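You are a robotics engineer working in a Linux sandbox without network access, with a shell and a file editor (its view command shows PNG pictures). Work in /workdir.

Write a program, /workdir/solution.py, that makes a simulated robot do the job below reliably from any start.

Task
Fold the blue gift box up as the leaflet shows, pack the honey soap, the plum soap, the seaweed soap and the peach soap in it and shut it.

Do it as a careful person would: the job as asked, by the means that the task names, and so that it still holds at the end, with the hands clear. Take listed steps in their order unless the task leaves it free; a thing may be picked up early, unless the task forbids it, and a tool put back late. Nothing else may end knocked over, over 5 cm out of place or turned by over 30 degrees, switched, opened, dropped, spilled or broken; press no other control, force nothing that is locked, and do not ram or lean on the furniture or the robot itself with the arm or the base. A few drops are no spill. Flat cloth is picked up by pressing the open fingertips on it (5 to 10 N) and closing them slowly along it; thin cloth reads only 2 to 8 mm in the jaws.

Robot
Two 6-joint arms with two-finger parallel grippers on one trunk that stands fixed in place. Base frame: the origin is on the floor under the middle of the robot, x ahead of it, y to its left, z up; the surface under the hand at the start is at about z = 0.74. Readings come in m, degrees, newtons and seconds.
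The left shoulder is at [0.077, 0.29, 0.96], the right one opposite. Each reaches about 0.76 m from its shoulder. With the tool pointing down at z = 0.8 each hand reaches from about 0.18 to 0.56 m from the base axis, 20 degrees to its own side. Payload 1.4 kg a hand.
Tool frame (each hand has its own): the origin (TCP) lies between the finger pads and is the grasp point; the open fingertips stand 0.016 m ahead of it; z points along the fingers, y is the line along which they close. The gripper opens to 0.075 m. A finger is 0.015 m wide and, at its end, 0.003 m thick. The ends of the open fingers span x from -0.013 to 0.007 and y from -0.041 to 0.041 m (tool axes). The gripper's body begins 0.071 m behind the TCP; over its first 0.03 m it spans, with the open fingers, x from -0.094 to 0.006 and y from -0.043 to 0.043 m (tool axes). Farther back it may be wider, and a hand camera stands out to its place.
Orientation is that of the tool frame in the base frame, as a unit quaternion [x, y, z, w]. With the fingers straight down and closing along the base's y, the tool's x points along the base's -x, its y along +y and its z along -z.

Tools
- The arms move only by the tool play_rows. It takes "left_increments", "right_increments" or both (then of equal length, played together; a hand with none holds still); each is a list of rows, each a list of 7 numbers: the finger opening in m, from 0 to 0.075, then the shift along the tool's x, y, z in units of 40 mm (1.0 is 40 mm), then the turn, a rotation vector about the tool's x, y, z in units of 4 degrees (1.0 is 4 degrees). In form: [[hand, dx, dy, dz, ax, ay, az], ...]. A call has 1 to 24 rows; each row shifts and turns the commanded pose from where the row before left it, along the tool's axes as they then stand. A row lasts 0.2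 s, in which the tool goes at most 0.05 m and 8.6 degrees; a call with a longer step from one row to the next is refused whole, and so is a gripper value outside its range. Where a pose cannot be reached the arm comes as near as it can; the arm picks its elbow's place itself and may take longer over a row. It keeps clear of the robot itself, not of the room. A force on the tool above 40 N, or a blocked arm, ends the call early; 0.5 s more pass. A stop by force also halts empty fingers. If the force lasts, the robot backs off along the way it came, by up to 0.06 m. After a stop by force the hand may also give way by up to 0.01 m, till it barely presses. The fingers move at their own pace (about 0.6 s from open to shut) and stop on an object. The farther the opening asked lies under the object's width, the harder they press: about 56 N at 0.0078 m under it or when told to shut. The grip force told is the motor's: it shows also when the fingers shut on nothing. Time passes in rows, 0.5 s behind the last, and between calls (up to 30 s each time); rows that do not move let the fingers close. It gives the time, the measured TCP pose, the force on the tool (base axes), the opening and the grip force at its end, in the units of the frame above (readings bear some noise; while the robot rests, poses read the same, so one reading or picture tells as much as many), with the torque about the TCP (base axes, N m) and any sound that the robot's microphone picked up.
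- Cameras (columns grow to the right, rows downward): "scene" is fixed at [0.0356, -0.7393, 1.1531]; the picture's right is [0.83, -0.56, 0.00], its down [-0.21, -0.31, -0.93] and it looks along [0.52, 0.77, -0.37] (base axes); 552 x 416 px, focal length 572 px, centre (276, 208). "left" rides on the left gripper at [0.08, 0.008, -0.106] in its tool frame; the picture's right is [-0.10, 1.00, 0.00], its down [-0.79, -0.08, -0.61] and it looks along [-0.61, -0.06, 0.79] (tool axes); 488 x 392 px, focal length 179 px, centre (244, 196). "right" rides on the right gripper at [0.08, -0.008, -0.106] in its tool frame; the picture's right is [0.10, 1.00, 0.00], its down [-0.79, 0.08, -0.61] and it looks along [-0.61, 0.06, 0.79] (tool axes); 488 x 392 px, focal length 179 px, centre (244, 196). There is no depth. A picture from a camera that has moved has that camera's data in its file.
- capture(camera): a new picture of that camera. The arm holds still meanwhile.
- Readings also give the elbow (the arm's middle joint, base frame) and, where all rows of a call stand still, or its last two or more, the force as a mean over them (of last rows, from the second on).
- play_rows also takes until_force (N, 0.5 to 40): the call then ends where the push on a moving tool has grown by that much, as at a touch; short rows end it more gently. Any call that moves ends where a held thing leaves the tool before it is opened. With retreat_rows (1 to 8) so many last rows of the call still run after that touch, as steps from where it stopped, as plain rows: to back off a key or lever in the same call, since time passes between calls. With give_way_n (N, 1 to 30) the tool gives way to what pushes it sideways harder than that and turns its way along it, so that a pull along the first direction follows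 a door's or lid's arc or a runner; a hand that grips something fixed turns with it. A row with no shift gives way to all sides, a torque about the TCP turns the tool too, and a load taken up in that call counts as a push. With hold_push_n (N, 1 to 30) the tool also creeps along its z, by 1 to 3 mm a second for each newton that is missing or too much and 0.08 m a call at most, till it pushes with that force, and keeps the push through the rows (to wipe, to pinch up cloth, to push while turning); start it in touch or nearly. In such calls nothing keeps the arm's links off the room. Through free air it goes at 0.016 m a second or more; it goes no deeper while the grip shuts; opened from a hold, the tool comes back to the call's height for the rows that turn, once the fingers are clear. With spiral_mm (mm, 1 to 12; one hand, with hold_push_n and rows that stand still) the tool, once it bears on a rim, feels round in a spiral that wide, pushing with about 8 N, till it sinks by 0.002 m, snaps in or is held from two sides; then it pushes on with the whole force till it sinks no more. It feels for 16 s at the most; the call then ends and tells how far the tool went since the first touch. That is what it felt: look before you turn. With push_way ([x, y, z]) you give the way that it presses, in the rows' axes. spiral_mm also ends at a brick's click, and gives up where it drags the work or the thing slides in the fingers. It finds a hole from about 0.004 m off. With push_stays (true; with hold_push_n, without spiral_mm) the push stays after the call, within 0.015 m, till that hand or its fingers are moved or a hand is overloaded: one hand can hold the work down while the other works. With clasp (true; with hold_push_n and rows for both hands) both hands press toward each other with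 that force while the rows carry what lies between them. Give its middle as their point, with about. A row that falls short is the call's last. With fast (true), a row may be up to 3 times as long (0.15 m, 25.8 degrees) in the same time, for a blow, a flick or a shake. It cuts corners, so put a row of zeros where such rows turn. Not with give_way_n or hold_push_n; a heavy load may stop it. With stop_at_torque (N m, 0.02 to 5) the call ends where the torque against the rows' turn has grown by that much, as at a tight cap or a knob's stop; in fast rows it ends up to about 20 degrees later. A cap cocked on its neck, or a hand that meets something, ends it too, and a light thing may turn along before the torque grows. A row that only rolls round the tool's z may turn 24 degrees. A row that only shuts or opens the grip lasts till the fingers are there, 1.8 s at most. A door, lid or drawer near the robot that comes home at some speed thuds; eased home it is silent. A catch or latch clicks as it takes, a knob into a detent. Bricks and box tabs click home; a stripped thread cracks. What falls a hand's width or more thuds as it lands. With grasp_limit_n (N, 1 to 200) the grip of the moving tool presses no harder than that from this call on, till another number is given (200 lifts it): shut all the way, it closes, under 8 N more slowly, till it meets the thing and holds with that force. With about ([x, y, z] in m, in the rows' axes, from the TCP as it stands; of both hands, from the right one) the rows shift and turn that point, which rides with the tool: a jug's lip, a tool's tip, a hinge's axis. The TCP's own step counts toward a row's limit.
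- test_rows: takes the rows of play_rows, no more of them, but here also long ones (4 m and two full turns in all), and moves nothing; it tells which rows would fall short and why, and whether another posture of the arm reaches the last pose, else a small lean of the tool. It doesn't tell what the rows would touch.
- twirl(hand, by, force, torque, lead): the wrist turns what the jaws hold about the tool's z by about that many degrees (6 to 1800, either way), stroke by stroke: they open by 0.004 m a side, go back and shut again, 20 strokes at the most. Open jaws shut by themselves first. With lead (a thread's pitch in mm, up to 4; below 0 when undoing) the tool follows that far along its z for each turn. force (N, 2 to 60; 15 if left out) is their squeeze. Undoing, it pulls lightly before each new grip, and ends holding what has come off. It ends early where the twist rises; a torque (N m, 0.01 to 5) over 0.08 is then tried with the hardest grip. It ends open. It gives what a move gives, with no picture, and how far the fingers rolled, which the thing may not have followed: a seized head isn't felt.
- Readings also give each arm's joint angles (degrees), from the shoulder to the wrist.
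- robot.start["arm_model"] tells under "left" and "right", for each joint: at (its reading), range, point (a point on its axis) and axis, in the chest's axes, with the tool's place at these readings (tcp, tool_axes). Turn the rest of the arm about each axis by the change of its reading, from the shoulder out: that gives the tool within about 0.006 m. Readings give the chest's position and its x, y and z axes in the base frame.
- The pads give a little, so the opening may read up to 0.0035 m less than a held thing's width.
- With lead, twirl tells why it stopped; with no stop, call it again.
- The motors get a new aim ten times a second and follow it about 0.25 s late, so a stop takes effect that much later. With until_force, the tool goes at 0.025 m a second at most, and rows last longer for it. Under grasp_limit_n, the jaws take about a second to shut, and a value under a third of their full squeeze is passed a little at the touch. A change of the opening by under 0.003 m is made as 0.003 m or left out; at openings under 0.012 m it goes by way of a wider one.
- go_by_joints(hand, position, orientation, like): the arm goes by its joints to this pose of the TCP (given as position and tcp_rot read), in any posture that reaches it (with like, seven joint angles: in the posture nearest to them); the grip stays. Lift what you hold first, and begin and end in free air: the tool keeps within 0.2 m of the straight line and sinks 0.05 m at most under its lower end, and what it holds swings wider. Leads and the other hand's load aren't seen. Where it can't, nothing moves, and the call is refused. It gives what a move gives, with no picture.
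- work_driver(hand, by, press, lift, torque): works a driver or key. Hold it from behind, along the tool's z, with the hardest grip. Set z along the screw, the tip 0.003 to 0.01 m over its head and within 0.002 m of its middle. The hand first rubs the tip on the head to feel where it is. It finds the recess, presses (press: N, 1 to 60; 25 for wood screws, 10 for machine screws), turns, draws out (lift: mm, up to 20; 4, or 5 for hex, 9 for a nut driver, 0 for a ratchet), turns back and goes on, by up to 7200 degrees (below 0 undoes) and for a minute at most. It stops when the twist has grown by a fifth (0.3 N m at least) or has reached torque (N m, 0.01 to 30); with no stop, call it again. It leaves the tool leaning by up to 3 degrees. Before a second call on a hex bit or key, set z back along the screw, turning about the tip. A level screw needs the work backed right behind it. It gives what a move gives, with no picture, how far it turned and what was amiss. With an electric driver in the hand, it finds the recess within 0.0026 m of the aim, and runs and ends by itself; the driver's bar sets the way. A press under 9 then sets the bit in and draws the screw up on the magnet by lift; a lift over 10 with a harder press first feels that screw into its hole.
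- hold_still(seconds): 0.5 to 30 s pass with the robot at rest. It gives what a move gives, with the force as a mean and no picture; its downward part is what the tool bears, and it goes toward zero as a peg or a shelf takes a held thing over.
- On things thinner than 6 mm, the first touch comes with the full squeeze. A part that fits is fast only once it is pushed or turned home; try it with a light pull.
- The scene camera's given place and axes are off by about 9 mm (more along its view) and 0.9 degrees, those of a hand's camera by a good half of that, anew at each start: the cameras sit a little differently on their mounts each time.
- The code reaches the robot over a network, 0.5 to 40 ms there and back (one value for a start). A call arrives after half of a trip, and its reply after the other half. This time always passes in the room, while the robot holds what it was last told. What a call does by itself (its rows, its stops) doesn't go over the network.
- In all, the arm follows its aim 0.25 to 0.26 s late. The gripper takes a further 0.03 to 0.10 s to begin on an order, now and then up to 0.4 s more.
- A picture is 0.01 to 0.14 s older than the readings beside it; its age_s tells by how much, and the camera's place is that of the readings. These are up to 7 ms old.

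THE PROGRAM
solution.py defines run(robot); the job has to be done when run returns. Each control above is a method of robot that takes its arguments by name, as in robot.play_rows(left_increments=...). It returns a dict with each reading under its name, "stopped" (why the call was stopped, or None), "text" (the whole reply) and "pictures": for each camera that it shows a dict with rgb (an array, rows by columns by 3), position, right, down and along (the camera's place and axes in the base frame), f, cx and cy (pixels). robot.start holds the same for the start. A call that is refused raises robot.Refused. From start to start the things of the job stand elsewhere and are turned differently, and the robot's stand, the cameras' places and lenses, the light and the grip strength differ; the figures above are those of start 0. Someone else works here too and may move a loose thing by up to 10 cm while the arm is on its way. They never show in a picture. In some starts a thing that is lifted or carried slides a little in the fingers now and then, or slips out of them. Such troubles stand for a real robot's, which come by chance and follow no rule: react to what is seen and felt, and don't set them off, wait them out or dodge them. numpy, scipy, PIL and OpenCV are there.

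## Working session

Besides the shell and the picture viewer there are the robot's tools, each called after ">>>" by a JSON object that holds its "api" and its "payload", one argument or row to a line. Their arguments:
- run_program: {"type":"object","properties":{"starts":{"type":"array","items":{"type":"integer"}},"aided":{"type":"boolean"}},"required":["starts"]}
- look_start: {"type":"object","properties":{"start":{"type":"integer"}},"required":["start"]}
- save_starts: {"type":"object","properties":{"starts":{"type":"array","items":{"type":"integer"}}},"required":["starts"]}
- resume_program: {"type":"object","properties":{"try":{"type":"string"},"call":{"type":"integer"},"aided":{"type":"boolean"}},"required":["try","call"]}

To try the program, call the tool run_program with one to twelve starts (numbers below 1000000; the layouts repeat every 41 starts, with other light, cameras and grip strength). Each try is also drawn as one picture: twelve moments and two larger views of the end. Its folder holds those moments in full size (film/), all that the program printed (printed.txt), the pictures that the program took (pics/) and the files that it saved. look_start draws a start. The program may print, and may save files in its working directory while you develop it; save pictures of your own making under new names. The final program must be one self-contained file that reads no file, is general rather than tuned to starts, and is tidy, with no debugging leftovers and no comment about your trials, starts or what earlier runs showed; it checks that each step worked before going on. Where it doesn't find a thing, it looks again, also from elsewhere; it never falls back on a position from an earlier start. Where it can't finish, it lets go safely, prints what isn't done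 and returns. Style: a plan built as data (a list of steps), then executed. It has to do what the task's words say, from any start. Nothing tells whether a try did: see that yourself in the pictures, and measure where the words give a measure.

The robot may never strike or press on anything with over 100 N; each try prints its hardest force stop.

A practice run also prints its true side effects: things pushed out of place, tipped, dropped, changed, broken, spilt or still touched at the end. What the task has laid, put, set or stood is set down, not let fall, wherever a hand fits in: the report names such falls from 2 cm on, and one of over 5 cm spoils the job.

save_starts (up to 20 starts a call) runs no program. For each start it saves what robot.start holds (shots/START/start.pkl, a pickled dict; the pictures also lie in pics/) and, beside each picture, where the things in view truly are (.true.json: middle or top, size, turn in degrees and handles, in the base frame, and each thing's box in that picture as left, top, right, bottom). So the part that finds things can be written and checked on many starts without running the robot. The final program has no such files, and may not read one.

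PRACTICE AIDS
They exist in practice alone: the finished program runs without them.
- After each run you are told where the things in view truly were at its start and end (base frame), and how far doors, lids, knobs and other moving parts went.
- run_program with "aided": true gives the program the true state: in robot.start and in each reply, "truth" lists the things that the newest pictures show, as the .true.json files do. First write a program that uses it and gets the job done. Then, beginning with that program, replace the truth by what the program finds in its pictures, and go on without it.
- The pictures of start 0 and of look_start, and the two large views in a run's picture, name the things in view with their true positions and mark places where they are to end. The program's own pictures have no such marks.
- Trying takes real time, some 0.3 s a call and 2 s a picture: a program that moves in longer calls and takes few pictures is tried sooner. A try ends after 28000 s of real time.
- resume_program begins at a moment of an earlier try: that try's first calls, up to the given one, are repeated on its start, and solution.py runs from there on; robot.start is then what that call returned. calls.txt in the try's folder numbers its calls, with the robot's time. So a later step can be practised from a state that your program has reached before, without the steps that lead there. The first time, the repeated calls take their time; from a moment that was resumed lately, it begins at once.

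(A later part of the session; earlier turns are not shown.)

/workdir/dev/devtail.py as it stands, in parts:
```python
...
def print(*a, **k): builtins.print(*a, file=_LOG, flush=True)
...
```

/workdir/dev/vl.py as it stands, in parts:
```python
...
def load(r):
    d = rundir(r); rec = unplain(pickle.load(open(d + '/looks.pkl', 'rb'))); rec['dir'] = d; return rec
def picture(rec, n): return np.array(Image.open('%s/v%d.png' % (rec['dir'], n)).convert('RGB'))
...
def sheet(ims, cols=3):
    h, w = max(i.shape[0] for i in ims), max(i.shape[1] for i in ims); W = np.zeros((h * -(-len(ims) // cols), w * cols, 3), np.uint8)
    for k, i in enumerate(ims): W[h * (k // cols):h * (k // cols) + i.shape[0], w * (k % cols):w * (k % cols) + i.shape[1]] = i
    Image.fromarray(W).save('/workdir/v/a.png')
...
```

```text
truly, parts that move: blue gift box tuck flap turns from 90 (shut) to 0 (open) degrees: 0 at the start, -1.3 to 112.5 on the way, 88 at the end; blue gift box left lid wing turns from 90 (shut) to 0 (open) degrees: 0 at the start, 0 to 172 on the way, 89.8 at the end; blue gift box right lid wing turns from 90 (shut) to 0 (open) degrees: 0 at the start, -64.9 to 172 on the way, 89 at the end; blue gift box lid turns from 90 (shut) to 0 (open) degrees: 0 at the start, -16.9 to 91.5 on the way, 91.5 at the end; blue gift box right back ear turns from 90 (shut) to 0 (open) degrees: 0 at the start, -0.5 to 172 on the way, 89.5 at the end; blue gift box back wall turns from 90 (shut) to 0 (open) degrees: -0 at the start, -0.1 to 136.3 on the way, 90.7 at the end; blue gift box left back ear turns from 90 (shut) to 0 (open) degrees: 0 at the start, 0 to 172 on the way, 89.5 at the end; blue gift box right inner wall turns from 90 (shut) to 0 (open) degrees: -0 at the start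, -0 to 127.5 on the way, 93.4 at the end

start 831: the program ran to its end; ended at 819 s after 536 calls; force stops 0; side effects: none; picture: runs/102_start831/film.png
truly, at the start (base frame, m): blue gift box middle [0.535, 0.091, 0.75], turned 31.0 degrees; honey soap middle [0.34, 0.463, 0.758], turned 38.0 degrees; blue gift box inside top [0.533, 0.094, 0.751], turned 31.0 degrees; plum soap middle [0.565, -0.121, 0.758], turned -82.0 degrees; seaweed soap middle [0.503, 0.539, 0.758], turned -9.0 degrees; peach soap middle [0.61, -0.192, 0.758], turned 87.0 degrees; blue gift box left lid wing middle [0.353, 0.184, 0.75], turned to 0.0 degrees (shut 90.0, open 0.0); blue gift box tuck flap middle [0.407, 0.309, 0.75], turned to 0.0 degrees (shut 90.0, open 0.0); blue gift box lid middle [0.448, 0.238, 0.75], turned to 0.0 degrees (shut 90.0, open 0.0); blue gift box left back ear middle [0.39, 0.104, 0.75], turned to 0.0 degrees (shut 90.0, open 0.0); blue gift box back wall middle [0.491, 0.165, 0.75], turned to -0.0 degrees (shut 90.0, open 0.0); blue gift box left outer wall middle [0.426, 0.027, 0.75], turned to 0.0 degrees (shut 90.0, open 0.0); blue gift box left wall top middle [0.399, 0.011, 0.75], turned to -0.0 degrees (shut 90.0, open 0.0); gift box work board middle [0.528, 0.14, 0.744], turned -90.0 degrees; blue gift box left inner wall middle [0.371, -0.005, 0.75], turned to -0.0 degrees (shut 90.0, open 0.0); blue gift box right lid wing middle [0.542, 0.295, 0.75], turned to 0.0 degrees (shut 90.0, open 0.0)
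truly, at the end (base frame, m): blue gift box right wall top middle [0.371, -0.097, 0.81], turned to 93.1 degrees (shut 90.0, open 0.0); blue gift box left wall top middle [0.381, 0.09, 0.81], turned to 84.9 degrees (shut 90.0, open 0.0); blue gift box right outer wall middle [0.371, -0.099, 0.78], turned to 89.6 degrees (shut 90.0, open 0.0); blue gift box right lid wing middle [0.371, -0.091, 0.785], turned to 89.0 degrees (shut 90.0, open 0.0); blue gift box left outer wall middle [0.382, 0.092, 0.78], turned to 89.6 degrees (shut 90.0, open 0.0); blue gift box right inner wall middle [0.371, -0.094, 0.78], turned to 86.2 degrees (shut 90.0, open 0.0); blue gift box left lid wing middle [0.38, 0.084, 0.785], turned to 89.0 degrees (shut 90.0, open 0.0); blue gift box left inner wall middle [0.381, 0.087, 0.781], turned to 94.4 degrees (shut 90.0, open 0.0); gift box work board middle [0.528, 0.14, 0.744], turned -90.0 degrees; blue gift box lid middle [0.376, -0.003, 0.808], turned to 91.0 degrees (shut 90.0, open 0.0); blue gift box tuck flap middle [0.322, -0.001, 0.779], turned to 88.6 degrees (shut 90.0, open 0.0); blue gift box front wall middle [0.32, 0.0, 0.78], turned to 89.3 degrees (shut 90.0, open 0.0)
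truly, parts that move: blue gift box left lid wing turns from 90 (shut) to 0 (open) degrees: 0 at the start, 0 to 172 on the way, 89 at the end; blue gift box tuck flap turns from 90 (shut) to 0 (open) degrees: 0 at the start, -1 to 119.4 on the way, 88.6 at the end; blue gift box lid turns from 90 (shut) to 0 (open) degrees: 0 at the start, -33 to 91 on the way, 91 at the end; blue gift box left back ear turns from 90 (shut) to 0 (open) degrees: 0 at the start, -3.6 to 172 on the way, 89.5 at the end; blue gift box back wall turns from 90 (shut) to 0 (open) degrees: -0 at the start, -0.1 to 139.4 on the way, 91.1 at the end; blue gift box left outer wall turns from 90 (shut) to 0 (open) degrees: 0 at the start, 0 to 90.5 on the way, 89.6 at the end; blue gift box left wall top turns from 90 (shut) to 0 (open) degrees: -0 at the start, -0.4 to 87.3 on the way, 84.9 at the end; blue gift box left inner wall turns from 90 (shut) to 0 (open) degrees: -0 at the start, -0 to 138.4 on the way, 94.4 at the end

start 874: the program ran to its end; ended at 858 s after 576 calls; force stops 1, the hardest at 40 N; side effects: none; picture: runs/102_start874/film.png
truly, at the start (base frame, m): blue gift box middle [0.444, 0.04, 0.75], turned -90.0 degrees; honey soap middle [0.345, 0.276, 0.758], turned -93.0 degrees; blue gift box inside top [0.448, 0.04, 0.751], turned -90.0 degrees; plum soap middle [0.372, -0.298, 0.758], turned -63.0 degrees; seaweed soap middle [0.548, 0.267, 0.758], turned -67.0 degrees; peach soap middle [0.571, -0.275, 0.758], turned -142.0 degrees; blue gift box right front ear middle [0.36, -0.078, 0.75], turned to -0.0 degrees (shut 90.0, open 0.0); blue gift box front wall middle [0.358, 0.04, 0.75], turned to 0.0 degrees (shut 90.0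, open 0.0); blue gift box right outer wall middle [0.444, -0.086, 0.75], turned to 0.0 degrees (shut 90.0, open 0.0); blue gift box right wall top middle [0.444, -0.118, 0.75], turned to -0.0 degrees (shut 90.0, open 0.0); blue gift box right inner wall middle [0.444, -0.15, 0.75], turned to -0.0 degrees (shut 90.0, open 0.0); blue gift box right back ear middle [0.528, -0.078, 0.75], turned to 0.0 degrees (shut 90.0, open 0.0); blue gift box left front ear middle [0.36, 0.158, 0.75], turned to -0.0 degrees (shut 90.0, open 0.0); blue gift box left inner wall middle [0.444, 0.23, 0.75], turned to -0.0 degrees (shut 90.0, open 0.0); blue gift box back wall middle [0.53, 0.04, 0.75], turned to -0.0 degrees (shut 90.0, open 0.0); gift box work board middle [0.528, 0.04, 0.744], turned -90.0 degrees
truly, at the end (base frame, m): blue gift box right wall top middle [0.393, -0.094, 0.81], turned to 88.5 degrees (shut 90.0, open 0.0); blue gift box left wall top middle [0.393, 0.094, 0.81], turned to 86.0 degrees (shut 90.0, open 0.0); blue gift box right outer wall middle [0.393, -0.096, 0.78], turned to 89.6 degrees (shut 90.0, open 0.0); blue gift box right lid wing middle [0.393, -0.088, 0.785], turned to 89.1 degrees (shut 90.0, open 0.0); blue gift box left outer wall middle [0.393, 0.096, 0.78], turned to 89.6 degrees (shut 90.0, open 0.0); blue gift box right inner wall middle [0.393, -0.091, 0.781], turned to 90.8 degrees (shut 90.0, open 0.0); blue gift box left lid wing middle [0.393, 0.088, 0.785], turned to 89.0 degrees (shut 90.0, open 0.0); blue gift box left inner wall middle [0.393, 0.091, 0.781], turned to 93.3 degrees (shut 90.0, open 0.0); blue gift box lid middle [0.393, 0.0, 0.808], turned to 91.5 degrees (shut 90.0, open 0.0); blue gift box back wall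 middle [0.448, 0.0, 0.78], turned to 90.7 degrees (shut 90.0, open 0.0); gift box work board middle [0.528, 0.04, 0.744], turned -90.0 degrees; blue gift box tuck flap middle [0.339, 0.0, 0.779], turned to 88.0 degrees (shut 90.0, open 0.0); blue gift box front wall middle [0.336, 0.0, 0.78], turned to 89.3 degrees (shut 90.0, open 0.0)
truly, parts that move: blue gift box right front ear turns from 90 (shut) to 0 (open) degrees: -0 at the start, -77.7 to 172 on the way, 89.5 at the end; blue gift box front wall turns from 90 (shut) to 0 (open) degrees: 0 at the start, 0 to 165.3 on the way, 89.3 at the end; blue gift box right outer wall turns from 90 (shut) to 0 (open) degrees: 0 at the start, 0 to 90.5 on the way, 89.6 at the end; blue gift box right wall top turns from 90 (shut) to 0 (open) degrees: -0 at the start, -0.2 to 89.6 on the way, 88.5 at the end; blue gift box right inner wall turns from 90 (shut) to 0 (open) degrees: -0 at the start, -0 to 129.6 on the way, 90.8 at the end; blue gift box right back ear turns from 90 (shut) to 0 (open) degrees: 0 at the start, -0.4 to 172 on the way, 89.5 at the end; blue gift box left front ear turns from 90 (shut) to 0 (open) degrees: -0 at the start, -77.7 to 172 on the way, 89.5 at the end; blue gift box left inner wall turns from 90 (shut) to 0 (open) degrees: -0 at the start, -0 to 131.7 on the way, 93.3 at the end

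start 916: the program ran to its end; ended at 846 s after 573 calls; force stops 1, the hardest at 40 N; side effects: none; picture: runs/102_start916/film.png
truly, at the start (base frame, m): blue gift box middle [0.464, -0.066, 0.75], turned 51.0 degrees; honey soap middle [0.351, 0.384, 0.758], turned 30.0 degrees; blue gift box inside top [0.461, -0.063, 0.751], turned 51.0 degrees; plum soap middle [0.471, -0.295, 0.758], turned 81.0 degrees; seaweed soap middle [0.514, 0.209, 0.758], turned 110.0 degrees; peach soap middle [0.26, -0.347, 0.758], turned -91.0 degrees; blue gift box left inner wall middle [0.345, -0.214, 0.75], turned to -0.0 degrees (shut 90.0, open 0.0); blue gift box left wall top middle [0.365, -0.19, 0.75], turned to -0.0 degrees (shut 90.0, open 0.0); blue gift box left outer wall middle [0.385, -0.164, 0.75], turned to 0.0 degrees (shut 90.0, open 0.0); blue gift box left back ear middle [0.324, -0.105, 0.75], turned to 0.0 degrees (shut 90.0, open 0.0); blue gift box left front ear middle [0.456, -0.211, 0.75], turned to -0.0 degrees (shut 90.0, open 0.0); blue gift box tuck flap middle [0.267, 0.092, 0.75], turned to 0.0 degrees (shut 90.0, open 0.0); blue gift box lid middle [0.331, 0.041, 0.75], turned to 0.0 degrees (shut 90.0, open 0.0); blue gift box left lid wing middle [0.261, -0.044, 0.75], turned to 0.0 degrees (shut 90.0, open 0.0); blue gift box back wall middle [0.397, -0.012, 0.75], turned to -0.0 degrees (shut 90.0, open 0.0); blue gift box right lid wing middle [0.398, 0.128, 0.75], turned to 0.0 degrees (shut 90.0, open 0.0)
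truly, at the end (base frame, m): blue gift box left wall top middle [0.379, 0.111, 0.81], turned to 95.7 degrees (shut 90.0, open 0.0); blue gift box left outer wall middle [0.379, 0.113, 0.78], turned to 89.6 degrees (shut 90.0, open 0.0); blue gift box right wall top middle [0.378, -0.077, 0.81], turned to 91.8 degrees (shut 90.0, open 0.0); blue gift box left lid wing middle [0.378, 0.105, 0.785], turned to 89.0 degrees (shut 90.0, open 0.0); blue gift box left inner wall middle [0.379, 0.108, 0.78], turned to 83.6 degrees (shut 90.0, open 0.0); blue gift box right outer wall middle [0.378, -0.079, 0.78], turned to 89.6 degrees (shut 90.0, open 0.0); blue gift box right lid wing middle [0.377, -0.07, 0.785], turned to 89.7 degrees (shut 90.0, open 0.0); blue gift box right inner wall middle [0.378, -0.074, 0.78], turned to 87.5 degrees (shut 90.0, open 0.0); blue gift box lid middle [0.378, 0.017, 0.808], turned to 91.1 degrees (shut 90.0, open 0.0); blue gift box back wall middle [0.434, 0.017, 0.78], turned to 91.0 degrees (shut 90.0, open 0.0); blue gift box tuck flap middle [0.324, 0.018, 0.779], turned to 88.5 degrees (shut 90.0, open 0.0); gift box work board middle [0.428, -0.01, 0.744], turned -90.0 degrees; blue gift box front wall middle [0.322, 0.018, 0.78], turned to 89.3 degrees (shut 90.0, open 0.0); gift box leaflet middle [0.789, 0.024, 0.873], turned -95.0 degrees
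truly, parts that move: blue gift box left inner wall turns from 90 (shut) to 0 (open) degrees: -0 at the start, -0 to 132.1 on the way, 83.6 at the end; blue gift box left wall top turns from 90 (shut) to 0 (open) degrees: -0 at the start, -0.4 to 97 on the way, 95.7 at the end; blue gift box left outer wall turns from 90 (shut) to 0 (open) degrees: 0 at the start, 0 to 90.5 on the way, 89.6 at the end; blue gift box left back ear turns from 90 (shut) to 0 (open) degrees: 0 at the start, 0 to 170.6 on the way, 89.5 at the end; blue gift box left front ear turns from 90 (shut) to 0 (open) degrees: -0 at the start, -78.4 to 172 on the way, 89.5 at the end; blue gift box tuck flap turns from 90 (shut) to 0 (open) degrees: 0 at the start, -1.3 to 122.3 on the way, 88.5 at the end; blue gift box lid turns from 90 (shut) to 0 (open) degrees: 0 at the start, -12.1 to 91.1 on the way, 91.1 at the end; blue gift box left lid wing turns from 90 (shut) to 0 (open) degrees: 0 at the start, -1.5 to 172 on the way, 89 at the end

start 958: the program ran to its end; ended at 807 s after 518 calls; force stops 0; side effects: none; picture: runs/102_start958/film.png
truly, at the start (base frame, m): blue gift box middle [0.344, -0.06, 0.75], turned -90.0 degrees; honey soap middle [0.409, 0.201, 0.758], turned 102.0 degrees; blue gift box inside top [0.348, -0.06, 0.751], turned -90.0 degrees; plum soap middle [0.44, -0.326, 0.758], turned -158.0 degrees; seaweed soap middle [0.385, 0.31, 0.758], turned 104.0 degrees; peach soap middle [0.419, -0.425, 0.758], turned -175.0 degrees; blue gift box left front ear middle [0.26, 0.058, 0.75], turned to -0.0 degrees (shut 90.0, open 0.0); blue gift box right outer wall middle [0.344, -0.186, 0.75], turned to 0.0 degrees (shut 90.0, open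 0.0); blue gift box right wall top middle [0.344, -0.218, 0.75], turned to -0.0 degrees (shut 90.0, open 0.0); blue gift box right inner wall middle [0.344, -0.25, 0.75], turned to -0.0 degrees (shut 90.0, open 0.0); blue gift box left outer wall middle [0.344, 0.066, 0.75], turned to 0.0 degrees (shut 90.0, open 0.0); blue gift box right front ear middle [0.26, -0.178, 0.75], turned to -0.0 degrees (shut 90.0, open 0.0); blue gift box right back ear middle [0.428, -0.178, 0.75], turned to 0.0 degrees (shut 90.0, open 0.0); blue gift box left wall top middle [0.344, 0.098, 0.75], turned to -0.0 degrees (shut 90.0, open 0.0); blue gift box front wall middle [0.258, -0.06, 0.75], turned to 0.0 degrees (shut 90.0, open 0.0); blue gift box left inner wall middle [0.344, 0.13, 0.75], turned to -0.0 degrees (shut 90.0, open 0.0)
truly, at the end (base frame, m): blue gift box left wall top middle [0.382, 0.091, 0.81], turned to 93.7 degrees (shut 90.0, open 0.0); blue gift box right wall top middle [0.372, -0.096, 0.81], turned to 89.4 degrees (shut 90.0, open 0.0); blue gift box left outer wall middle [0.382, 0.093, 0.78], turned to 89.6 degrees (shut 90.0, open 0.0); blue gift box left lid wing middle [0.381, 0.085, 0.785], turned to 89.0 degrees (shut 90.0, open 0.0); blue gift box left inner wall middle [0.381, 0.088, 0.78], turned to 85.6 degrees (shut 90.0, open 0.0); blue gift box right outer wall middle [0.372, -0.099, 0.78], turned to 89.6 degrees (shut 90.0, open 0.0); blue gift box right lid wing middle [0.372, -0.09, 0.785], turned to 89.2 degrees (shut 90.0, open 0.0); blue gift box right inner wall middle [0.372, -0.093, 0.781], turned to 89.9 degrees (shut 90.0, open 0.0); gift box work board middle [0.428, -0.06, 0.744], turned -90.0 degrees; blue gift box lid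 middle [0.377, -0.003, 0.808], turned to 91.5 degrees (shut 90.0, open 0.0); blue gift box back wall middle [0.432, -0.005, 0.78], turned to 90.7 degrees (shut 90.0, open 0.0); blue gift box tuck flap middle [0.323, 0.0, 0.779], turned to 88.0 degrees (shut 90.0, open 0.0); blue gift box front wall middle [0.321, 0.0, 0.78], turned to 89.4 degrees (shut 90.0, open 0.0); gift box leaflet middle [0.788, -0.029, 0.873], turned -94.0 degrees
truly, parts that move: blue gift box left front ear turns from 90 (shut) to 0 (open) degrees: -0 at the start, -77.8 to 172 on the way, 89.5 at the end; blue gift box right outer wall turns from 90 (shut) to 0 (open) degrees: 0 at the start, 0 to 90.5 on the way, 89.6 at the end; blue gift box right wall top turns from 90 (shut) to 0 (open) degrees: -0 at the start, -0.2 to 91.4 on the way, 89.4 at the end; blue gift box right inner wall turns from 90 (shut) to 0 (open) degrees: -0 at the start, -0 to 128.4 on the way, 89.9 at the end; blue gift box left outer wall turns from 90 (shut) to 0 (open) degrees: 0 at the start, 0 to 90.4 on the way, 89.6 at the end; blue gift box right front ear turns from 90 (shut) to 0 (open) degrees: -0 at the start, -77.8 to 172 on the way, 89.5 at the end; blue gift box right back ear turns from 90 (shut) to 0 (open) degrees: 0 at the start, -4.3 to 172 on the way, 89.5 at the end; blue gift box left wall top turns from 90 (shut) to 0 (open) degrees: -0 at the start, -0.2 to 94.8 on the way, 93.7 at the end

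start 1000: the program ran to its end; ended at 818 s after 540 calls; force stops 2, the hardest at 40 N; side effects: none; picture: runs/102_start1000/film.png
truly, at the start (base frame, m): blue gift box middle [0.451, 0.089, 0.75], turned -151.0 degrees; honey soap middle [0.463, 0.41, 0.758], turned -83.0 degrees; blue gift box inside top [0.453, 0.085, 0.751], turned -151.0 degrees; plum soap middle [0.284, -0.217, 0.758], turned -68.0 degrees; seaweed soap middle [0.337, 0.308, 0.758], turned -139.0 degrees; peach soap middle [0.448, -0.31, 0.758], turned 106.0 degrees; blue gift box right inner wall middle [0.284, -0.002, 0.75], turned to -0.0 degrees (shut 90.0, open 0.0); blue gift box right wall top middle [0.312, 0.013, 0.75], turned to -0.0 degrees (shut 90.0, open 0.0); blue gift box front wall middle [0.41, 0.164, 0.75], turned to 0.0 degrees (shut 90.0, open 0.0); blue gift box right back ear middle [0.388, -0.042, 0.75], turned to 0.0 degrees (shut 90.0, open 0.0); blue gift box right front ear middle [0.307, 0.107, 0.75], turned to -0.0 degrees (shut 90.0, open 0.0); blue gift box right outer wall middle [0.34, 0.029, 0.75], turned to 0.0 degrees (shut 90.0, open 0.0); blue gift box right lid wing middle [0.437, -0.115, 0.75], turned to 0.0 degrees (shut 90.0, open 0.0); blue gift box left front ear middle [0.514, 0.22, 0.75], turned to -0.0 degrees (shut 90.0, open 0.0); blue gift box back wall middle [0.492, 0.013, 0.75], turned to -0.0 degrees (shut 90.0, open 0.0); gift box work board middle [0.478, 0.04, 0.744], turned -90.0 degrees
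truly, at the end (base frame, m): blue gift box left wall top middle [0.38, 0.109, 0.81], turned to 94.7 degrees (shut 90.0, open 0.0); blue gift box right wall top middle [0.38, -0.079, 0.81], turned to 86.0 degrees (shut 90.0, open 0.0); blue gift box left outer wall middle [0.38, 0.111, 0.78], turned to 89.6 degrees (shut 90.0, open 0.0); blue gift box left lid wing middle [0.38, 0.103, 0.785], turned to 89.0 degrees (shut 90.0, open 0.0); blue gift box left inner wall middle [0.38, 0.106, 0.78], turned to 84.6 degrees (shut 90.0, open 0.0); blue gift box right outer wall middle [0.38, -0.081, 0.78], turned to 89.6 degrees (shut 90.0, open 0.0); blue gift box right lid wing middle [0.38, -0.073, 0.785], turned to 89.9 degrees (shut 90.0, open 0.0); blue gift box right inner wall middle [0.38, -0.076, 0.781], turned to 93.3 degrees (shut 90.0, open 0.0); blue gift box lid middle [0.38, 0.015, 0.808], turned to 91.5 degrees (shut 90.0, open 0.0); gift box work board middle [0.478, 0.04, 0.744], turned -90.0 degrees; blue gift box tuck flap middle [0.326, 0.015, 0.779], turned to 88.0 degrees (shut 90.0, open 0.0); blue gift box front wall middle [0.324, 0.015, 0.78], turned to 89.3 degrees (shut 90.0, open 0.0)
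truly, parts that move: blue gift box right inner wall turns from 90 (shut) to 0 (open) degrees: -0 at the start, -0 to 128.7 on the way, 93.3 at the end; blue gift box right wall top turns from 90 (shut) to 0 (open) degrees: -0 at the start, -0.3 to 88 on the way, 86 at the end; blue gift box front wall turns from 90 (shut) to 0 (open) degrees: 0 at the start, 0 to 165.3 on the way, 89.3 at the end; blue gift box right back ear turns from 90 (shut) to 0 (open) degrees: 0 at the start, -2.9 to 172 on the way, 89.5 at the end; blue gift box right front ear turns from 90 (shut) to 0 (open) degrees: -0 at the start, -77.6 to 172 on the way, 89.5 at the end; blue gift box right outer wall turns from 90 (shut) to 0 (open) degrees: 0 at the start, 0 to 90.5 on the way, 89.6 at the end; blue gift box right lid wing turns from 90 (shut) to 0 (open) degrees: 0 at the start, -66.4 to 172 on the way, 89.9 at the end; blue gift box left front ear turns from 90 (shut) to 0 (open) degrees: -0 at the start, -77.6 to 172 on the way, 89.5 at the end

start 1042: the program ran to its end; ended at 721 s after 489 calls; force stops 0; side effects: none; picture: runs/102_start1042/film.png
truly, at the start (base frame, m): blue gift box middle [0.502, -0.038, 0.75], turned 20.0 degrees; honey soap middle [0.567, 0.369, 0.758], turned -115.0 degrees; blue gift box inside top [0.501, -0.034, 0.751], turned 20.0 degrees; plum soap middle [0.6, -0.207, 0.758], turned 172.0 degrees; seaweed soap middle [0.343, 0.292, 0.758], turned 86.0 degrees; peach soap middle [0.366, -0.249, 0.758], turned -121.0 degrees; blue gift box left inner wall middle [0.323, -0.103, 0.75], turned to -0.0 degrees (shut 90.0, open 0.0); blue gift box tuck flap middle [0.415, 0.199, 0.75], turned to 0.0 degrees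 (shut 90.0, open 0.0); blue gift box left wall top middle [0.353, -0.092, 0.75], turned to -0.0 degrees (shut 90.0, open 0.0); blue gift box left outer wall middle [0.384, -0.081, 0.75], turned to 0.0 degrees (shut 90.0, open 0.0); blue gift box lid middle [0.443, 0.122, 0.75], turned to 0.0 degrees (shut 90.0, open 0.0); blue gift box left front ear middle [0.42, -0.158, 0.75], turned to -0.0 degrees (shut 90.0, open 0.0); blue gift box left lid wing middle [0.339, 0.086, 0.75], turned to 0.0 degrees (shut 90.0, open 0.0); blue gift box left back ear middle [0.362, 0.001, 0.75], turned to 0.0 degrees (shut 90.0, open 0.0); blue gift box right lid wing middle [0.546, 0.162, 0.75], turned to 0.0 degrees (shut 90.0, open 0.0); blue gift box back wall middle [0.472, 0.043, 0.75], turned to -0.0 degrees (shut 90.0, open 0.0)
truly, at the end (base frame, m): blue gift box middle [0.381, -0.011, 0.75], turned -92.0 degrees; honey soap middle [0.382, 0.05, 0.76], turned 179.0 degrees; blue gift box inside top [0.385, -0.011, 0.751], turned -92.0 degrees; plum soap middle [0.652, -0.245, 0.758], turned 173.0 degrees; seaweed soap middle [0.429, 0.334, 0.758], turned 88.0 degrees; peach soap middle [0.454, -0.311, 0.758], turned -112.0 degrees; blue gift box left lid wing middle [0.455, 0.097, 0.864], turned to 0.2 degrees (shut 90.0, open 0.0); blue gift box right lid wing middle [0.452, -0.123, 0.863], turned to -11.9 degrees (shut 90.0, open 0.0); blue gift box left wall top middle [0.384, 0.083, 0.81], turned to 95.1 degrees (shut 90.0, open 0.0); blue gift box right wall top middle [0.378, -0.104, 0.81], turned to 87.0 degrees (shut 90.0, open 0.0); blue gift box left back ear middle [0.415, 0.082, 0.778], turned to 89.5 degrees (shut 90.0, open 0.0); blue gift box left outer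 wall middle [0.384, 0.085, 0.78], turned to 89.6 degrees (shut 90.0, open 0.0); blue gift box left inner wall middle [0.384, 0.08, 0.78], turned to 84.2 degrees (shut 90.0, open 0.0); blue gift box right back ear middle [0.409, -0.105, 0.778], turned to 89.5 degrees (shut 90.0, open 0.0); blue gift box right outer wall middle [0.377, -0.107, 0.78], turned to 89.6 degrees (shut 90.0, open 0.0); blue gift box right inner wall middle [0.378, -0.102, 0.781], turned to 92.3 degrees (shut 90.0, open 0.0)
truly, parts that move: blue gift box left inner wall turns from 90 (shut) to 0 (open) degrees: -0 at the start, -0 to 130.2 on the way, 84.2 at the end; blue gift box tuck flap turns from 90 (shut) to 0 (open) degrees: 0 at the start, -1.1 to 0.5 on the way, -1.1 at the end; blue gift box left wall top turns from 90 (shut) to 0 (open) degrees: -0 at the start, -0.3 to 96.3 on the way, 95.1 at the end; blue gift box left outer wall turns from 90 (shut) to 0 (open) degrees: 0 at the start, 0 to 90.5 on the way, 89.6 at the end; blue gift box lid turns from 90 (shut) to 0 (open) degrees: 0 at the start, -22.2 to 0.1 on the way, -16 at the end; blue gift box left front ear turns from 90 (shut) to 0 (open) degrees: -0 at the start, -78.1 to 172 on the way, 89.5 at the end; blue gift box left lid wing turns from 90 (shut) to 0 (open) degrees: 0 at the start, 0 to 0.2 on the way, 0.2 at the end; blue gift box left back ear turns from 90 (shut) to 0 (open) degrees: 0 at the start, -2.9 to 172 on the way, 89.5 at the end
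```

```bash
cd /workdir; dev/S 102 | cut -c1-700; dev/L 102_start1042 1 3 | cut -c1-160 | head -60
```

```text
== 102_start1000 3x8: 4:ri27 5:li29 6:rw38 7:B22,L1,rw37 8x2:F42 9:B62,L-8,F42,rw38 10x2: 11:F90,lfe-36,rfe-38,B61 13:F91,L-10,rfe94 14:B41,L-9,rbe86 17:F89,L-8,lfe93 18:B40,L-8,lbe96 19:B93,L-12,lbe88 21:L-14,rw-10 22:ro89,rt20,ri113 24:cc 27:lo89,lt17,li108 30:cc 33:[-3,64,11],0.0,0 34:[,1,-63,11],0.0,0 35:[-6,20,11],0.0,0 36:[,2,-16,11],-1.0,0 38x2:L-9,T3 39:L-10,lw90 41x2:L-10,T1 42:L-13,rw88 43:L-4,T86 46:L34,T117 47:L89,T91
    7:STOP 9:leant 14:rw41/55 22:rt20/10 29:lt19/9 29:li109/132 30:STOP 41:TILT1 
    47:DONE all t817 #540
== 102_start1042 3x12: 4:ri25 5:li26 6:rw40 7:B21,L1,rw40 8x2:F43 9:B65,L-16,F37,rw39 11:F89,lfe-38,rfe-37,B64 13:F95,L-17,rfe98 14:B42,L-14,rbe97 17:F88,L-12,lfe92 18:B36,L-12,lbe89 19:B90,L-14,lbe87 21:L-18,rw-11 22:ro93,rt15,ri106 24:cc 27:lo92,lt19,li108 30:cc 33:[-1,61,11],1.0,0
    9:leant 29:li109/130 
    34:FAILED Trouble('the right hand cannot reach [ 0.522 -0.254  0.855]') [('pack', 1456), ('set_aside', 972)] 
    34:END #417 li=84 lt=95 lo=90 L=-16 rw=-12 F=91 ro=90 rt=87 ri=92 [[0.381, -0.011, 0.75], -92.0, 0] 
    34:While letting go, the right hand cannot reach [ 0.329 -0.29   0.989]. 
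    34:FAILED Trouble('the right hand cannot reach [ 0.521 -0.254  0.855]') [('pack', 1456), ('set_aside', 972)] 
    34:END #438 li=84 T=-1 lt=95 lo=90 L=-16 lbe=90 rw=-12 ro=90 rt=87 [[0.381, -0.011, 0.75], -92.0, 0] 
    34:END #459 li=84 T=-1 lt=95 lo=90 L=-16 rw=-12 ro=90 rt=87 ri=92 [[0.381, -0.011, 0.75], -92.0, 0] 
    34:FAILED Trouble('the right hand cannot reach [ 0.521 -0.253  0.855]') [('pack', 1456), ('set_aside', 972)] 
    34:END #480 li=84 T=-1 lt=95 lo=90 lbe=90 rw=-12 ro=90 rt=87 ri=92 [[0.381, -0.011, 0.75], -92.0, 0] 
    34:GAVE UP pack the plum soap
== 102_start213 3x4: 4:ri29 5:li23 6:rw41 7:B19,L3,rw40 8x2:F43 9:B60,L-10,F40,rw41 10x3: 11:F90,lfe-39,rfe-33,B59 13:F87,L-10,rfe91 14:B32,L-9,rbe95 17:F90,L-9,lfe96 18:B31,L-9,lbe88 19:B91,L-11,lbe90 21:L-13,rw-12 22:ro92,rt17,ri107 24:cc 27:lo96,lt18,li108 30:cc 33:[-4,66,11],1.0,0 34:[,3,-58,11],1.0,0 35:[-4,24,11],2.0,0 36:[,1,-22,11],-1.0,0 38x2:L-6,T-6 39:L-8,lw75 41x2:L-7,T3 42:L-7,rw98 43:L-8,T90 46:L42,T111 47:L90,T120
    9:leant 19:TILT3 20:TILT3 21:TILT3 22:TILT2 29:li108/131 39:lw75/89 39:T-6/5 41:lw76/89 41:lw78/89 43:lw79/89 47:T120/88 
    47:DONE all t808 #533
== 102_start289 3x2: 4:ri25 5:li25 6:rw45 7:B21,L2,rw43 8x2:F42 9:B62,L-15,F43,rw44 10x2: 11:F91,lfe-37,rfe-36,B61 13:F89,L-16,rfe92 14:B42,L-13,rbe88 17:F89,L-11,lfe91 18:B38,L-10,lbe88 19:B92,L-14,lbe93 21:L-17,rw-11 22:ro92,rt17,ri108 24:cc 27:lo92,lt14,li105 30:cc 33:[1,60,11],1.0,0 34:[,1,-66,11],-1.0,0 35:[0,21,11],1.0,0 36:[,2,-20,11],0.0,0 38x2:L-7,T-3 39:L-9,lw81 41x2:L-6,T2 42:L-12,rw92 43:L-8,T88 46:L35,T110 47:L87,T95
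    9:leant 27:li105/118 29:li106/134 30:STOP 
    47:DONE all t836 #536
== 102_start615 3x6: 4:ri29 5:li27 6:rw44 7:B21,L2,rw43 8x2:F41 9:B60,L-16,F42,rw43 11:F89,lfe-36,rfe-37,B60 13:F88,L-16,rfe93 14:B41,L-14,rbe98 17:F88,L-15,lfe93 18:B37,L-13,lbe88 19:B91,L-16,lbe92 21:L-17,rw-15 22:ro92,rt17,ri109 24:cc 27:lo88,lt20,li109 30:cc 33:[-1,60,11],-2.0,0 34:[,0,-63,11],-1.0,0 35:[2,22,11],1.0,0 36:[-1,-25,11],0.0,0 38x2:L-9,T1 39:L-10,lw83 41x2:L-8,T-1 42:L-11,rw89 43:L-10,T89 46x2:L41,T114 47:L89,T98
    9:leant 14:rbe98/88 27:li109/119 29:li110/132 29:lt21/9 47:T98/88 
    47:DONE all t764 #506
== 102_start700 3x13: 4:ri27 5:li27 6:rw43 7:B21,L2,rw42 8x2:F42 9:B58,L-14,F42,rw43 11:F90,lfe-37,rfe-34,B57 13:F89,L-15,rfe93 14:B39,L-13,rbe98 17:F88,L-12,lfe93 18:B34,L-12,lbe88 19:B92,L-15,lbe93 21:L-15,rw-9 22:ro92,rt20,ri110 24:cc 27:lo94,lt18,li108 30:cc 33:[0,67,11],0.0,0 34:[,0,-61,11],-1.0,0 35:[0,24,11],0.0,0 36:[,0,-20,11],-1.0,0 38x2:L-8,T2 39:L-11,lw77 41x2:L-11,T6 42:L-14,rw97 43:L-6,T88 46:L37,T113 47:L89,T100
    27:li108/118 29:li108/133 29:lt18/8 39:lw77/89 41:lw78/89 47:T100/88 
    47:DONE all t827 #552
== 102_start744 3x3: 3x14: 4:ri28 5:li24 6:rw44 7:B21,L2,rw44 8x2:F41 9:B65,L-14,F42,rw44 10x4: 11:F90,lfe-38,rfe-33,B64 13:F90,L-16,rfe93 14:B46,L-14,rbe98 17:F90,L-10,lfe91 18:B42,L-11,lbe88 19:B94,L-18,lbe96 21:L-18,rw-9 22:ro91,rt17,ri110 24:cc 27:lo92,lt14,li106 30:cc 33:[-1,61,11],0.0,0 34:[,1,-59,11],-1.0,0 35:[-5,17,11],3.0,0 36:[-3,-32,20],-1.0,90 38x2:L-6,T-3 39:L-8,lw79 41x2:L-8,T3 42:L-11,rw99 43:L-5,T87 46:L39,T113 47:L91,T117
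    
    3:FAILED Trouble('the right hand cannot reach [ 0.604 -0.031  0.851]') [('slide', 882), ('logged_move', 1787)] 
    3:END #87  [[0.513, 0.108, 0.75], 136.0, 0] 7:lo10/0 9:leant 21:lt-10/0 22:lt-10/0 27:li106/116 29:li107/132 30:STOP 42:rw99/89 47:T117/88 
    47:DONE all t886 #618
== 102_start786 3x20: 4:ri20 5:li29 6:rw42 7:B22,L-1,rw42 8x2:F43 9:B57,L-15,F43,rw42 10x4: 11:F91,lfe-36,rfe-37,B51 13:F91,L-15,rfe94 14:B39,L-14,rbe95 17:F89,L-12,lfe91 18:B35,L-11,lbe89 19:B91,L-14,lbe94 21:L-16,rw-18 22:ro89,rt19,ri109 24:cc 27:lo91,lt18,li110 30:cc 33:[-0,62,11],1.0,0 34:[,2,-60,11],0.0,0 35:[-0,19,11],1.0,0 36:[,2,-19,11],-1.0,0 38x2:L-12,T1 39:L-12,lw90 41x2:L-7,T1 42:L-12,rw85 43:L-8,T88 46:L38,T109 47:L88,T99
    27:li110/120 29:lt19/8 29:li111/134 47:T99/88 
    47:DONE all t855 #593
== 102_start831 3x10: 4:ri29 5:li27 6:rw40 7:B19,L4,rw40 8x2:F40 9:B70,L-14,F41,rw39 11:F90,lfe-40,rfe-37,B69 13:F90,L-14,rfe92 14:B37,L-13,rbe96 17:F88,L-13,lfe94 18:B33,L-12,lbe89 19:B92,L-15,lbe91 21:L-17,rw-9 22:ro89,rt17,ri107 24:cc 27:lo92,lt20,li111 30:cc 33:[1,61,11],1.0,0 34:[,0,-62,11],-1.0,0 35:[-0,28,11],3.0,0 36:[,2,-21,11],0.0,0 38x2:L-8,T-2 39:L-9,lw82 41x2:L-5,T3 42:L-11,rw95 43:L-4,T86 46:L37,T116 47:L90,T108
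    9:leant 19:TILT1 22:ri107/117 27:lt20/10 29:lt19/8 29:li111/132 39:T-2/8 47:T108/89 
    47:DONE all t818 #536
== 102_start874 3x3: 4:ri27 5:li25 6x3:rw42 7:B21,L0,rw42 8x2:F43 9:B58,L-13,F43,rw42 10x5: 11:F90,lfe-35,rfe-37,B57 13:F91,L-14,rfe93 14:B37,L-11,rbe97 17:F89,L-11,lfe92 18:B36,L-11,lbe89 19:B93,L-15,lbe89 21:L-16,rw-19 22:ro91,rt19,ri108 24:cc 27:lo90,lt15,li107 30:cc 33:[-1,63,11],0.0,0 34:[-1,-65,11],-1.0,0 35:[-2,26,11],0.0,0 36:[,2,-20,11],-1.0,0 38x2:L-6,T1 39:L-9,lw92 41x2:L-9,T5 42:L-11,rw87 43:L-7,T87 46:L35,T116 47:L89,T124
    9:leant 27:li107/120 29:li107/132 30:STOP 47:T124/88 
    47:DONE all t858 #576
== 102_start916 3x16: 4:ri30 5:li27 6:rw40 7:B17,L6,rw40 8x2:F41 9:B54,L-7,F41,rw39 11:F92,lfe-38,rfe-34,B53 13:F89,L-7,rfe89 14:B29,L-6,rbe89 17:F92,L-5,lfe96 18:B32,L-3,lbe85 19:B91,L-7,lbe89 21:L-10,rw-13 22:ro93,rt12,ri104 24:cc 27:lo91,lt17,li109 30:cc 33:[-3,61,11],1.0,0 34:[,2,-68,11],1.0,0 35:[-3,20,11],-1.0,0 36:[,1,-22,11],3.0,0 38x2:L-10,T-3 39:L-10,lw80 41x2:L-7,T2 42:L-12,rw102 43:L-4,T85 46:L33,T118 47:L89,T114
    19:TILT2 20:TILT2 21:TILT2 22:TILT1 29:li109/132 30:STOP 39:T-4/6 42:rw102/90 43:rw101/90 46:rw101/90 47:T114/88 47:rw101/90 
    47:DONE all t846 #573
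== 102_start958 3x3: 4:ri27 5:li27 6:rw41 7:B22,L-0,rw39 8x2:F42 9:B69,L-15,F50,rw40 11:F90,lfe-33,rfe-38,B69 13:F90,L-16,rfe94 14:B47,L-16,rbe99 17:F89,L-13,lfe93 18:B43,L-13,lbe88 19:B93,L-17,lbe90 21:L-21,rw-11 22:ro93,rt16,ri108 24:cc 27:lo91,lt16,li107 30:cc 33:[-2,62,11],0.0,0 34:[,2,-59,11],-3.0,0 35:[-3,23,11],1.0,0 36:[,2,-20,11],-1.0,0 38x2:L-12,T4 39:L-12,lw96 41x2:L-11,T6 42:L-13,rw82 43:L-6,T88 46:L35,T110 47:L88,T99
    9:leant 27:li107/117 29:li108/132 47:T99/88 
    47:DONE all t807 #518
== 102_start1042
STEP 1 make_room left #25
  m#26 look_for_soaps:921 l [326 -86 170] e[ 3 -3 -2] F[-1  0  1] g74.9/0.1 
  m#28 look_for_soaps:921 l [349 -31 170] e[ 2 -4 -4] F[-1  1  3] g74.9/0.0 
  m#30 look_for_soaps:921 l [360  51 150] e[3 0 0] F[0 0 0] g74.9/0.0 
  m#32 pick:1012 l [367  37  74] e[ 3 -3  1] F[ 0  0 -1] g74.9/0.0 
  m#34 follow:1075 l [366  35  39] e[ 2 -2  0] F[0 0 0] g74.9/0.0 
  m#35 follow:1075 l [368  36   4] e[ 3 -3  0] F[0 1 0] g74.9/0.1 
  m#36 pick:1028 l [368  36   4] e[ 1 -3 -2] F[0 1 2] g53.8/13.7 
  m#37 pick:1029 l [368  36  74] e[ 0 -1 -5] F[0 0 3] g53.8/13.5 
  m#38 set_aside:974 l [380 -59  64] e[ 2 -3 -2] F[0 0 1] g53.8/13.5 
  m#39 set_down:1040 l [380 -59  -5] e[ 3 -2  7] F[ 0  0 -6] g53.8/13.8 
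  m#40 set_down:1043 l [380 -59  82] e[-1 -3 -6] F[0 0 3] g74.9/0.0 
  m#41 look_for_soaps:921 l [326 -86 170] e[-1 -2 -6] F[-1  0  2] g74.9/0.0 
  m#43 look_for_soaps:921 l [349 -31 170] e[-1 -1 -7] F[-1  0  4] g74.9/0.0 
  m#45 look_for_soaps:921 l [360  51 150] e[ 3  1 -1] F[0 0 1] g74.9/0.1 
  m#47 park:1068 l [273 -33 160] e[ 0  0 -3] F[-1  0  2] g0.0/0.0 
STEP 2 make_room right #47
  m#48 look_for_soaps:921 r [-249  144  170] e[-1  6 -3] F[-1 -1  1] g74.9/0.1 
  m#50 look_for_soaps:921 r [-227  199  170] e[-1  5 -4] F[0 0 2] g74.9/0.1 
  m#52 look_for_soaps:921 r [-179  266  150] e[0 3 0] F[0 0 0] g74.9/0.0 
  m#54 pick:1012 r [-189  -31   74] e[-3  3  0] F[ 1  0 -1] g74.9/0.0 
  m#56 follow:1075 r [-192  -47   30] e[-2  2  0] F[1 0 0] g56.9/0.1 
  m#57 follow:1075 r [-195  -48   -5] e[ 2  5 11] F[ 2  0 -3] g56.9/0.0 
  m#58 pick:1028 r [-195  -48   -5] e[ 5  6 11] F[ 1  0 -3] g0.0/39.2 
  m#59 pick:1029 r [-195  -48   65] e[-2  6 -8] F[0 0 2] g0.0/38.4 
  m#60 look_for_soaps:921 r [-249  144  170] e[ 2  4 -1] F[-1  0  1] g74.9/0.1 
  m#62 look_for_soaps:921 r [-227  199  170] e[ 0  4 -3] F[0 0 2] g74.9/0.0 
  m#64 look_for_soaps:921 r [-179  266  150] e[2 2 1] F[ 0  0 -1] g74.9/0.1 
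  m#66 pick:1012 r [-151  201   74] e[ 0  2 -1] F[0 0 0] g74.9/0.0 
  m#68 follow:1075 r [-151  201   39] e[-1  2  0] F[0 0 0] g57.3/0.1 
  m#69 follow:1075 r [-153  201    4] e[0 4 1] F[ 0 -1 -1] g57.3/0.1 
  m#70 pick:1028 r [-153  201    4] e[-1  4 -1] F[0 0 0] g35.5/12.3 
  m#71 pick:1029 r [-153  201   74] e[-2  3 -5] F[0 0 3] g35.5/12.1 
  m#72 set_aside:974 r [-243  138   64] e[-2  3 -2] F[0 0 1] g35.5/12.7 
  m#73 set_down:1040 r [-243  138   -5] e[0 5 9] F[ 0 -1 -6] g35.5/12.4 
  m#74 set_down:1043 r [-243  138   84] e[-2  5 -6] F[0 0 2] g56.6/0.1 
  m#75 look_for_soaps:921 r [-249  144  170] e[ 1  4 -3] F[-1  0  2] g74.5/0.0 
  m#77 look_for_soaps:921 r [-227  199  170] e[ 1  3 -6] F[-1  0  3] g74.5/0.1 
  m#79 look_for_soaps:921 r [-179  266  150] e[2 3 0] F[0 0 0] g74.5/0.1 
  m#81 park:1068 r [-173  145  160] e[-1  2 -1] F[0 0 0] g0.0/0.2 
STEP 3 slide #81
  m#82 drag:898 l [175   0  17] e[ 1 -4  1] F[0 1 0] g0.0/0.1 r [-86   0  17] e[-1  3 -1] F[0 0 0] g0.0/0.1 
  m#83 drag:899 l [175   0   2] e[ 0 -3  1] F[ 0  0 -7] g0.0/0.1 r [-86   0   2] e[0 2 2] F[ 0  0 -7] g0.0/0.1 
  m#84 drag:900 l [135 -70   2] e[ 2 -8  4] F[ 4 -2 -7] g0.0/0.8 r [-40 124   2] e[1 5 1] F[-4  0 -6] g0.0/0.6 
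  L#87 t107 drag:903 (457 -37 81.4) [ 2.7 11.1  0.4] q0.92/437
  m#88 drag:910 l [163 -43  32] e[ -4   0 -10] F[-1  1  3] g0.0/0.1 r [-73  40  32] e[-3  0 -6] F[0 0 3] g0.0/0.1 
  m#89 slide:882 l [183 -40 102] e[-2 -4 -7] F[-1  1  2] g0.0/0.1 r [-93  37 102] e[-4  3 -6] F[ 0 -1  3] g0.0/0.0 
  L#92 t110 slide:883 (460 -37 81.8) [ 5.7 11.1  0.8] q0.92/604
  m#93 drag:898 l [175 112  17] e[ 2 -1  1] F[ 0  0 -1] g0.0/0.1 r [-86   0  17] e[-2  5  1] F[ 0  0 -1] g0.0/0.1 
  m#94 drag:899 l [175 112   2] e[ 2 -1  1] F[ 0  0 -6] g0.0/0.0 r [-86   0   2] e[-3  5  2] F[ 0 -1 -7] g0.0/0.1 
  m#95 drag:900 l [209   7   2] e[ 5 -1  2] F[ 4 -1 -6] g0.0/0.4 r [-55 111   2] e[1 6 2] F[-3  2 -6] g0.0/0.7 
  L#98 t119 drag:903 (405 -19 50.5) [ 1.1 13.4  1.5] q0.86/484
  m#99 drag:910 l [197  57  32] e[-4 -2 -7] F[-1  1  3] g0.0/0.1 r [-79  16  32] e[-2  1 -5] F[ 0 -1  3] g0.0/0.0 
  m#100 slide:882 l [213  70 102] e[-2 -3 -6] F[-1  1  3] g0.0/0.0 r [-95   3 102] e[-2  4 -5] F[ 0 -1  3] g0.0/0.0 
  L#103 t122 slide:883 (407 -20 50.4) [ 2.7 12.   1.4] q0.91/660
  m#104 drag:898 l [ 80 114  17] e[ 1 -3  2] F[ 0  0 -1] g0.0/0.0 r [ -80 -114   17] e[-1  4  1] F[0 0 0] g0.0/0.0 
  m#105 drag:899 l [ 80 114   2] e[ 1 -2  1] F[ 0  0 -7] g0.0/0.1 r [ -80 -114    2] e[-1  4  2] F[ 0  0 -7] g0.0/0.1 
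  m#106 drag:900 l [136  55   2] e[15 -6  4] F[ 2  0 -4] g0.0/0.1 r [-137   -2    2] e[2 5 1] F[-4  1 -5] g0.0/0.3 
  L#109 t130 drag:903 (383 -4 13.0) [ 0.7 11.   1. ] q0.93/510
```

```bash
cd /workdir; dev/L 102_start1042 34 34 | cut -c1-160 | head -40; python - <<'E'
exec(open('/workdir/dev/vl.py').read())
rec=load('102_start1042')
last=None
for n,v in sorted(rec['views'].items()):
    t=v['T'].get('plum soap'); s=(t['centre'],t['yaw'])
    if s!=last: print(n,v['camera'],s,t['n'])
    last=s
sheet([picture(rec,n) for n in (53,55,61,63,75,77)])
E
dev/L 102_start744 36 36 | cut -c1-160
```

```text
== 102_start1042
STEP 34 pack plum #408
  m#409 look_for_soaps:921 r [  84 -307  170] e[-1  1 -2] F[0 0 1] g74.9/0.0 
  m#411 look_for_soaps:921 r [  24 -308  170] e[-1  1 -1] F[0 0 1] g74.9/0.1 
  m#413 look_for_soaps:921 r [ -56 -288  150] e[ 1 -3  3] F[ 0  0 -2] g74.9/0.1 
  m#414 pick:1012 r [ -56 -288  150] e[ 1 -3  3] F[ 0  0 -2] g74.9/0.1 
FAILED Trouble('the right hand cannot reach [ 0.522 -0.254  0.855]') [('pack', 1456), ('set_aside', 972)]
  END #417 li=84 lt=95 lo=90 L=-16 rw=-12 F=91 ro=90 rt=87 ri=92 [[0.381, -0.011, 0.75], -92.0, 0]
Trying to pack the plum soap, the right hand cannot reach [ 0.522 -0.254  0.855].
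  m#418 bear:1062 r [ -56 -288  150] e[ 1 -3  3] F[ 0  0 -2] g74.9/0.0 
  m#419 let_go:1652 r [ -56 -288  150] e[ 1 -3  3] F[ 0  0 -2] g74.9/0.1 
  m#419 back_off:1058 r [ -56 -288  150] e[ 1 -3  3] F[ 0  0 -2] g74.9/0.1 
While letting go, the right hand cannot reach [ 0.329 -0.29   0.989].
  m#420 let_go:1659 r [ -56 -288  150] e[ 1 -3  3] F[ 0  0 -2] g74.9/0.0 
  m#421 park:1068 r [  53 -237  160] e[ 1 -1  1] F[0 0 0] g0.0/9.9 
  m#422 bear:1062 l [ -8 251  90] e[-1  2 -5] F[ 1 -1  2] g64.0/0.0 
  m#423 let_go:1652 l [ -8 251  90] e[-2  2 -5] F[ 1 -1  2] g74.9/0.1 
  m#424 back_off:1058 l [ -8 261 179] e[ 1 -3 -6] F[1 0 3] g74.9/0.1 
  m#425 let_go:1659 l [ -8 261 179] e[ 1 -2 -6] F[1 0 3] g74.9/0.1 
  m#426 park:1068 l [ 48 243 160] e[ 0 -2 -7] F[0 0 3] g0.0/0.0 
STEP 34 +review #426
  L#429 t654 review:1670 (384 -1 -0.7) [ 3.4 10.5  1.3] q0.94/907 !lt 87/95
STEP 34 pack plum #429
  m#430 look_for_soaps:921 r [  84 -308  170] e[1 0 0] F[0 0 0] g74.9/0.1 
  m#432 look_for_soaps:921 r [  24 -309  170] e[-2  0 -2] F[0 0 1] g74.9/0.0 
  m#434 look_for_soaps:921 r [ -56 -290  150] e[ 1 -2  3] F[ 0  0 -2] g74.9/0.0 
  m#435 pick:1012 r [ -56 -290  150] e[ 1 -2  3] F[ 0  0 -2] g74.9/0.0 
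FAILED Trouble('the right hand cannot reach [ 0.521 -0.254  0.855]') [('pack', 1456), ('set_aside', 972)]
  END #438 li=84 T=-1 lt=95 lo=90 L=-16 lbe=90 rw=-12 ro=90 rt=87 [[0.381, -0.011, 0.75], -92.0, 0]
Trying to pack the plum soap, the right hand cannot reach [ 0.521 -0.254  0.855].
  m#439 bear:1062 r [ -56 -290  150] e[ 1 -1  3] F[ 0  0 -2] g74.9/0.0 
  m#440 let_go:1652 r [ -56 -290  150] e[ 1 -1  3] F[ 0  0 -2] g74.9/0.1 
  m#440 back_off:1058 r [ -56 -290  150] e[ 1 -1  3] F[ 0  0 -2] g74.9/0.1 
While letting go, the right hand cannot reach [ 0.329 -0.29   0.989].
  m#441 let_go:1659 r [ -56 -290  150] e[ 1 -1  3] F[ 0  0 -2] g74.9/0.1 
  m#442 park:1068 r [  54 -239  160] e[ 0 -2 -1] F[0 0 1] g0.0/15.6 
  m#443 bear:1062 l [ 48 241 160] e[ 0 -2 -7] F[0 0 3] g0.0/0.0 
  m#444 let_go:1652 l [ 48 241 160] e[ 0 -2 -7] F[0 0 3] g19.9/0.1 
  m#445 back_off:1058 l [ 27 251 246] e[ 1 -3 -9] F[0 0 4] g19.9/0.0 
  m#446 let_go:1659 l [ 27 251 246] e[ 1 -3 -9] F[0 1 4] g19.9/0.1 
2 left ([0.6, -0.207, 0.758], 172.0) 2
61 right ([0.652, -0.245, 0.758], 173.0) 61
== 102_start744
STEP 36 pack peach #509
  m#510 look_for_soaps:921 r [  82 -310  170] e[-3  3 -4] F[0 0 1] g74.7/0.0 
  m#512 look_for_soaps:921 r [  22 -312  170] e[ 0  3 -4] F[0 0 2] g74.7/0.1 
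  m#514 look_for_soaps:921 r [ -59 -294  150] e[2 1 2] F[ 0  0 -1] g74.7/0.0 
  m#516 pick:1012 r [  85 -290   74] e[-2  0  0] F[0 0 0] g74.7/0.0 
  m#518 follow:1075 r [  86 -288   39] e[ 2 -1  4] F[ 0  0 -2] g74.7/0.1 
  m#519 follow:1075 r [  84 -288    1] e[1 0 4] F[ 0  0 -2] g74.7/0.1 
  m#520 pick:1028 r [  84 -288    1] e[ 0 -1  2] F[ 0  0 -1] g53.6/15.7 
  m#521 pick:1029 r [  84 -288   71] e[-1  0 -5] F[0 0 2] g53.6/15.1 
  m#522 stow:1465 r [  1 -20  81] e[-2  0  0] F[0 0 0] g53.6/15.3 
  L#525 t758 stow:1469 (393 3 -1.1) [9.2 0.3 0.9] q0.85/378 !li 89/84 !lt 88/95
  m#526 follow:1075 r [  1 -20  61] e[ 0 -1 -1] F[0 0 0] g53.6/15.2 
  m#527 follow:1075 r [  1 -19  36] e[0 0 3] F[ 0  0 -1] g53.6/15.7 
  m#528 lower:1491 r [  1 -19  12] e[ 0  1 23] F[  2   0 -10] g53.8/16.0 
  m#529 lower:1494 r [  1 -19  36] e[1 1 0] F[0 0 0] g53.8/15.1 
  m#530 lower:1491 r [  1 -13  12] e[ 0 -1 23] F[  2   0 -10] g53.8/16.1 
  m#531 lower:1494 r [  1 -13  36] e[-2 -3  0] F[0 0 0] g53.8/15.3 
  m#532 lower:1491 r [  1 -25  12] e[ 1  7 22] F[ 2  0 -9] g53.8/16.1 
  m#533 lower:1494 r [  1 -25  36] e[-4  2 -1] F[1 0 0] g53.8/15.8 
  m#534 lower:1491 r [ 1 -8 12] e[ 0  0 22] F[ 2  1 -9] g53.8/15.3 
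  m#535 lower:1494 r [ 1 -8 36] e[-2 -2  1] F[ 0  0 -1] g53.8/15.8 
  m#536 set_down:1040 r [  1 -19  12] e[ 0  8 20] F[  2  -1 -10] g53.8/15.7 
  m#537 set_down:1043 r [  1 -19 112] e[-4  2 -5] F[0 0 1] g63.8/0.0 
  m#538 stow:1479 r [ -5 -20 100] e[ 0  0 -2] F[0 0 1] g63.8/0.0 
  m#540 stow:1481 r [ -13 -251   90] e[ 1  1 -1] F[0 0 1] g63.8/0.0 
  soap [ -3. -32.  20.] -1.0 90Traceback (most recent call last):
  File "<stdin>", line 8, in <module>
  File "<string>", line 10, in picture
    fp = builtins.open(filename, "rb")
FileNotFoundError: [Errno 2] No such file or directory: '/workdir/runs/102_start1042/v75.png'
```

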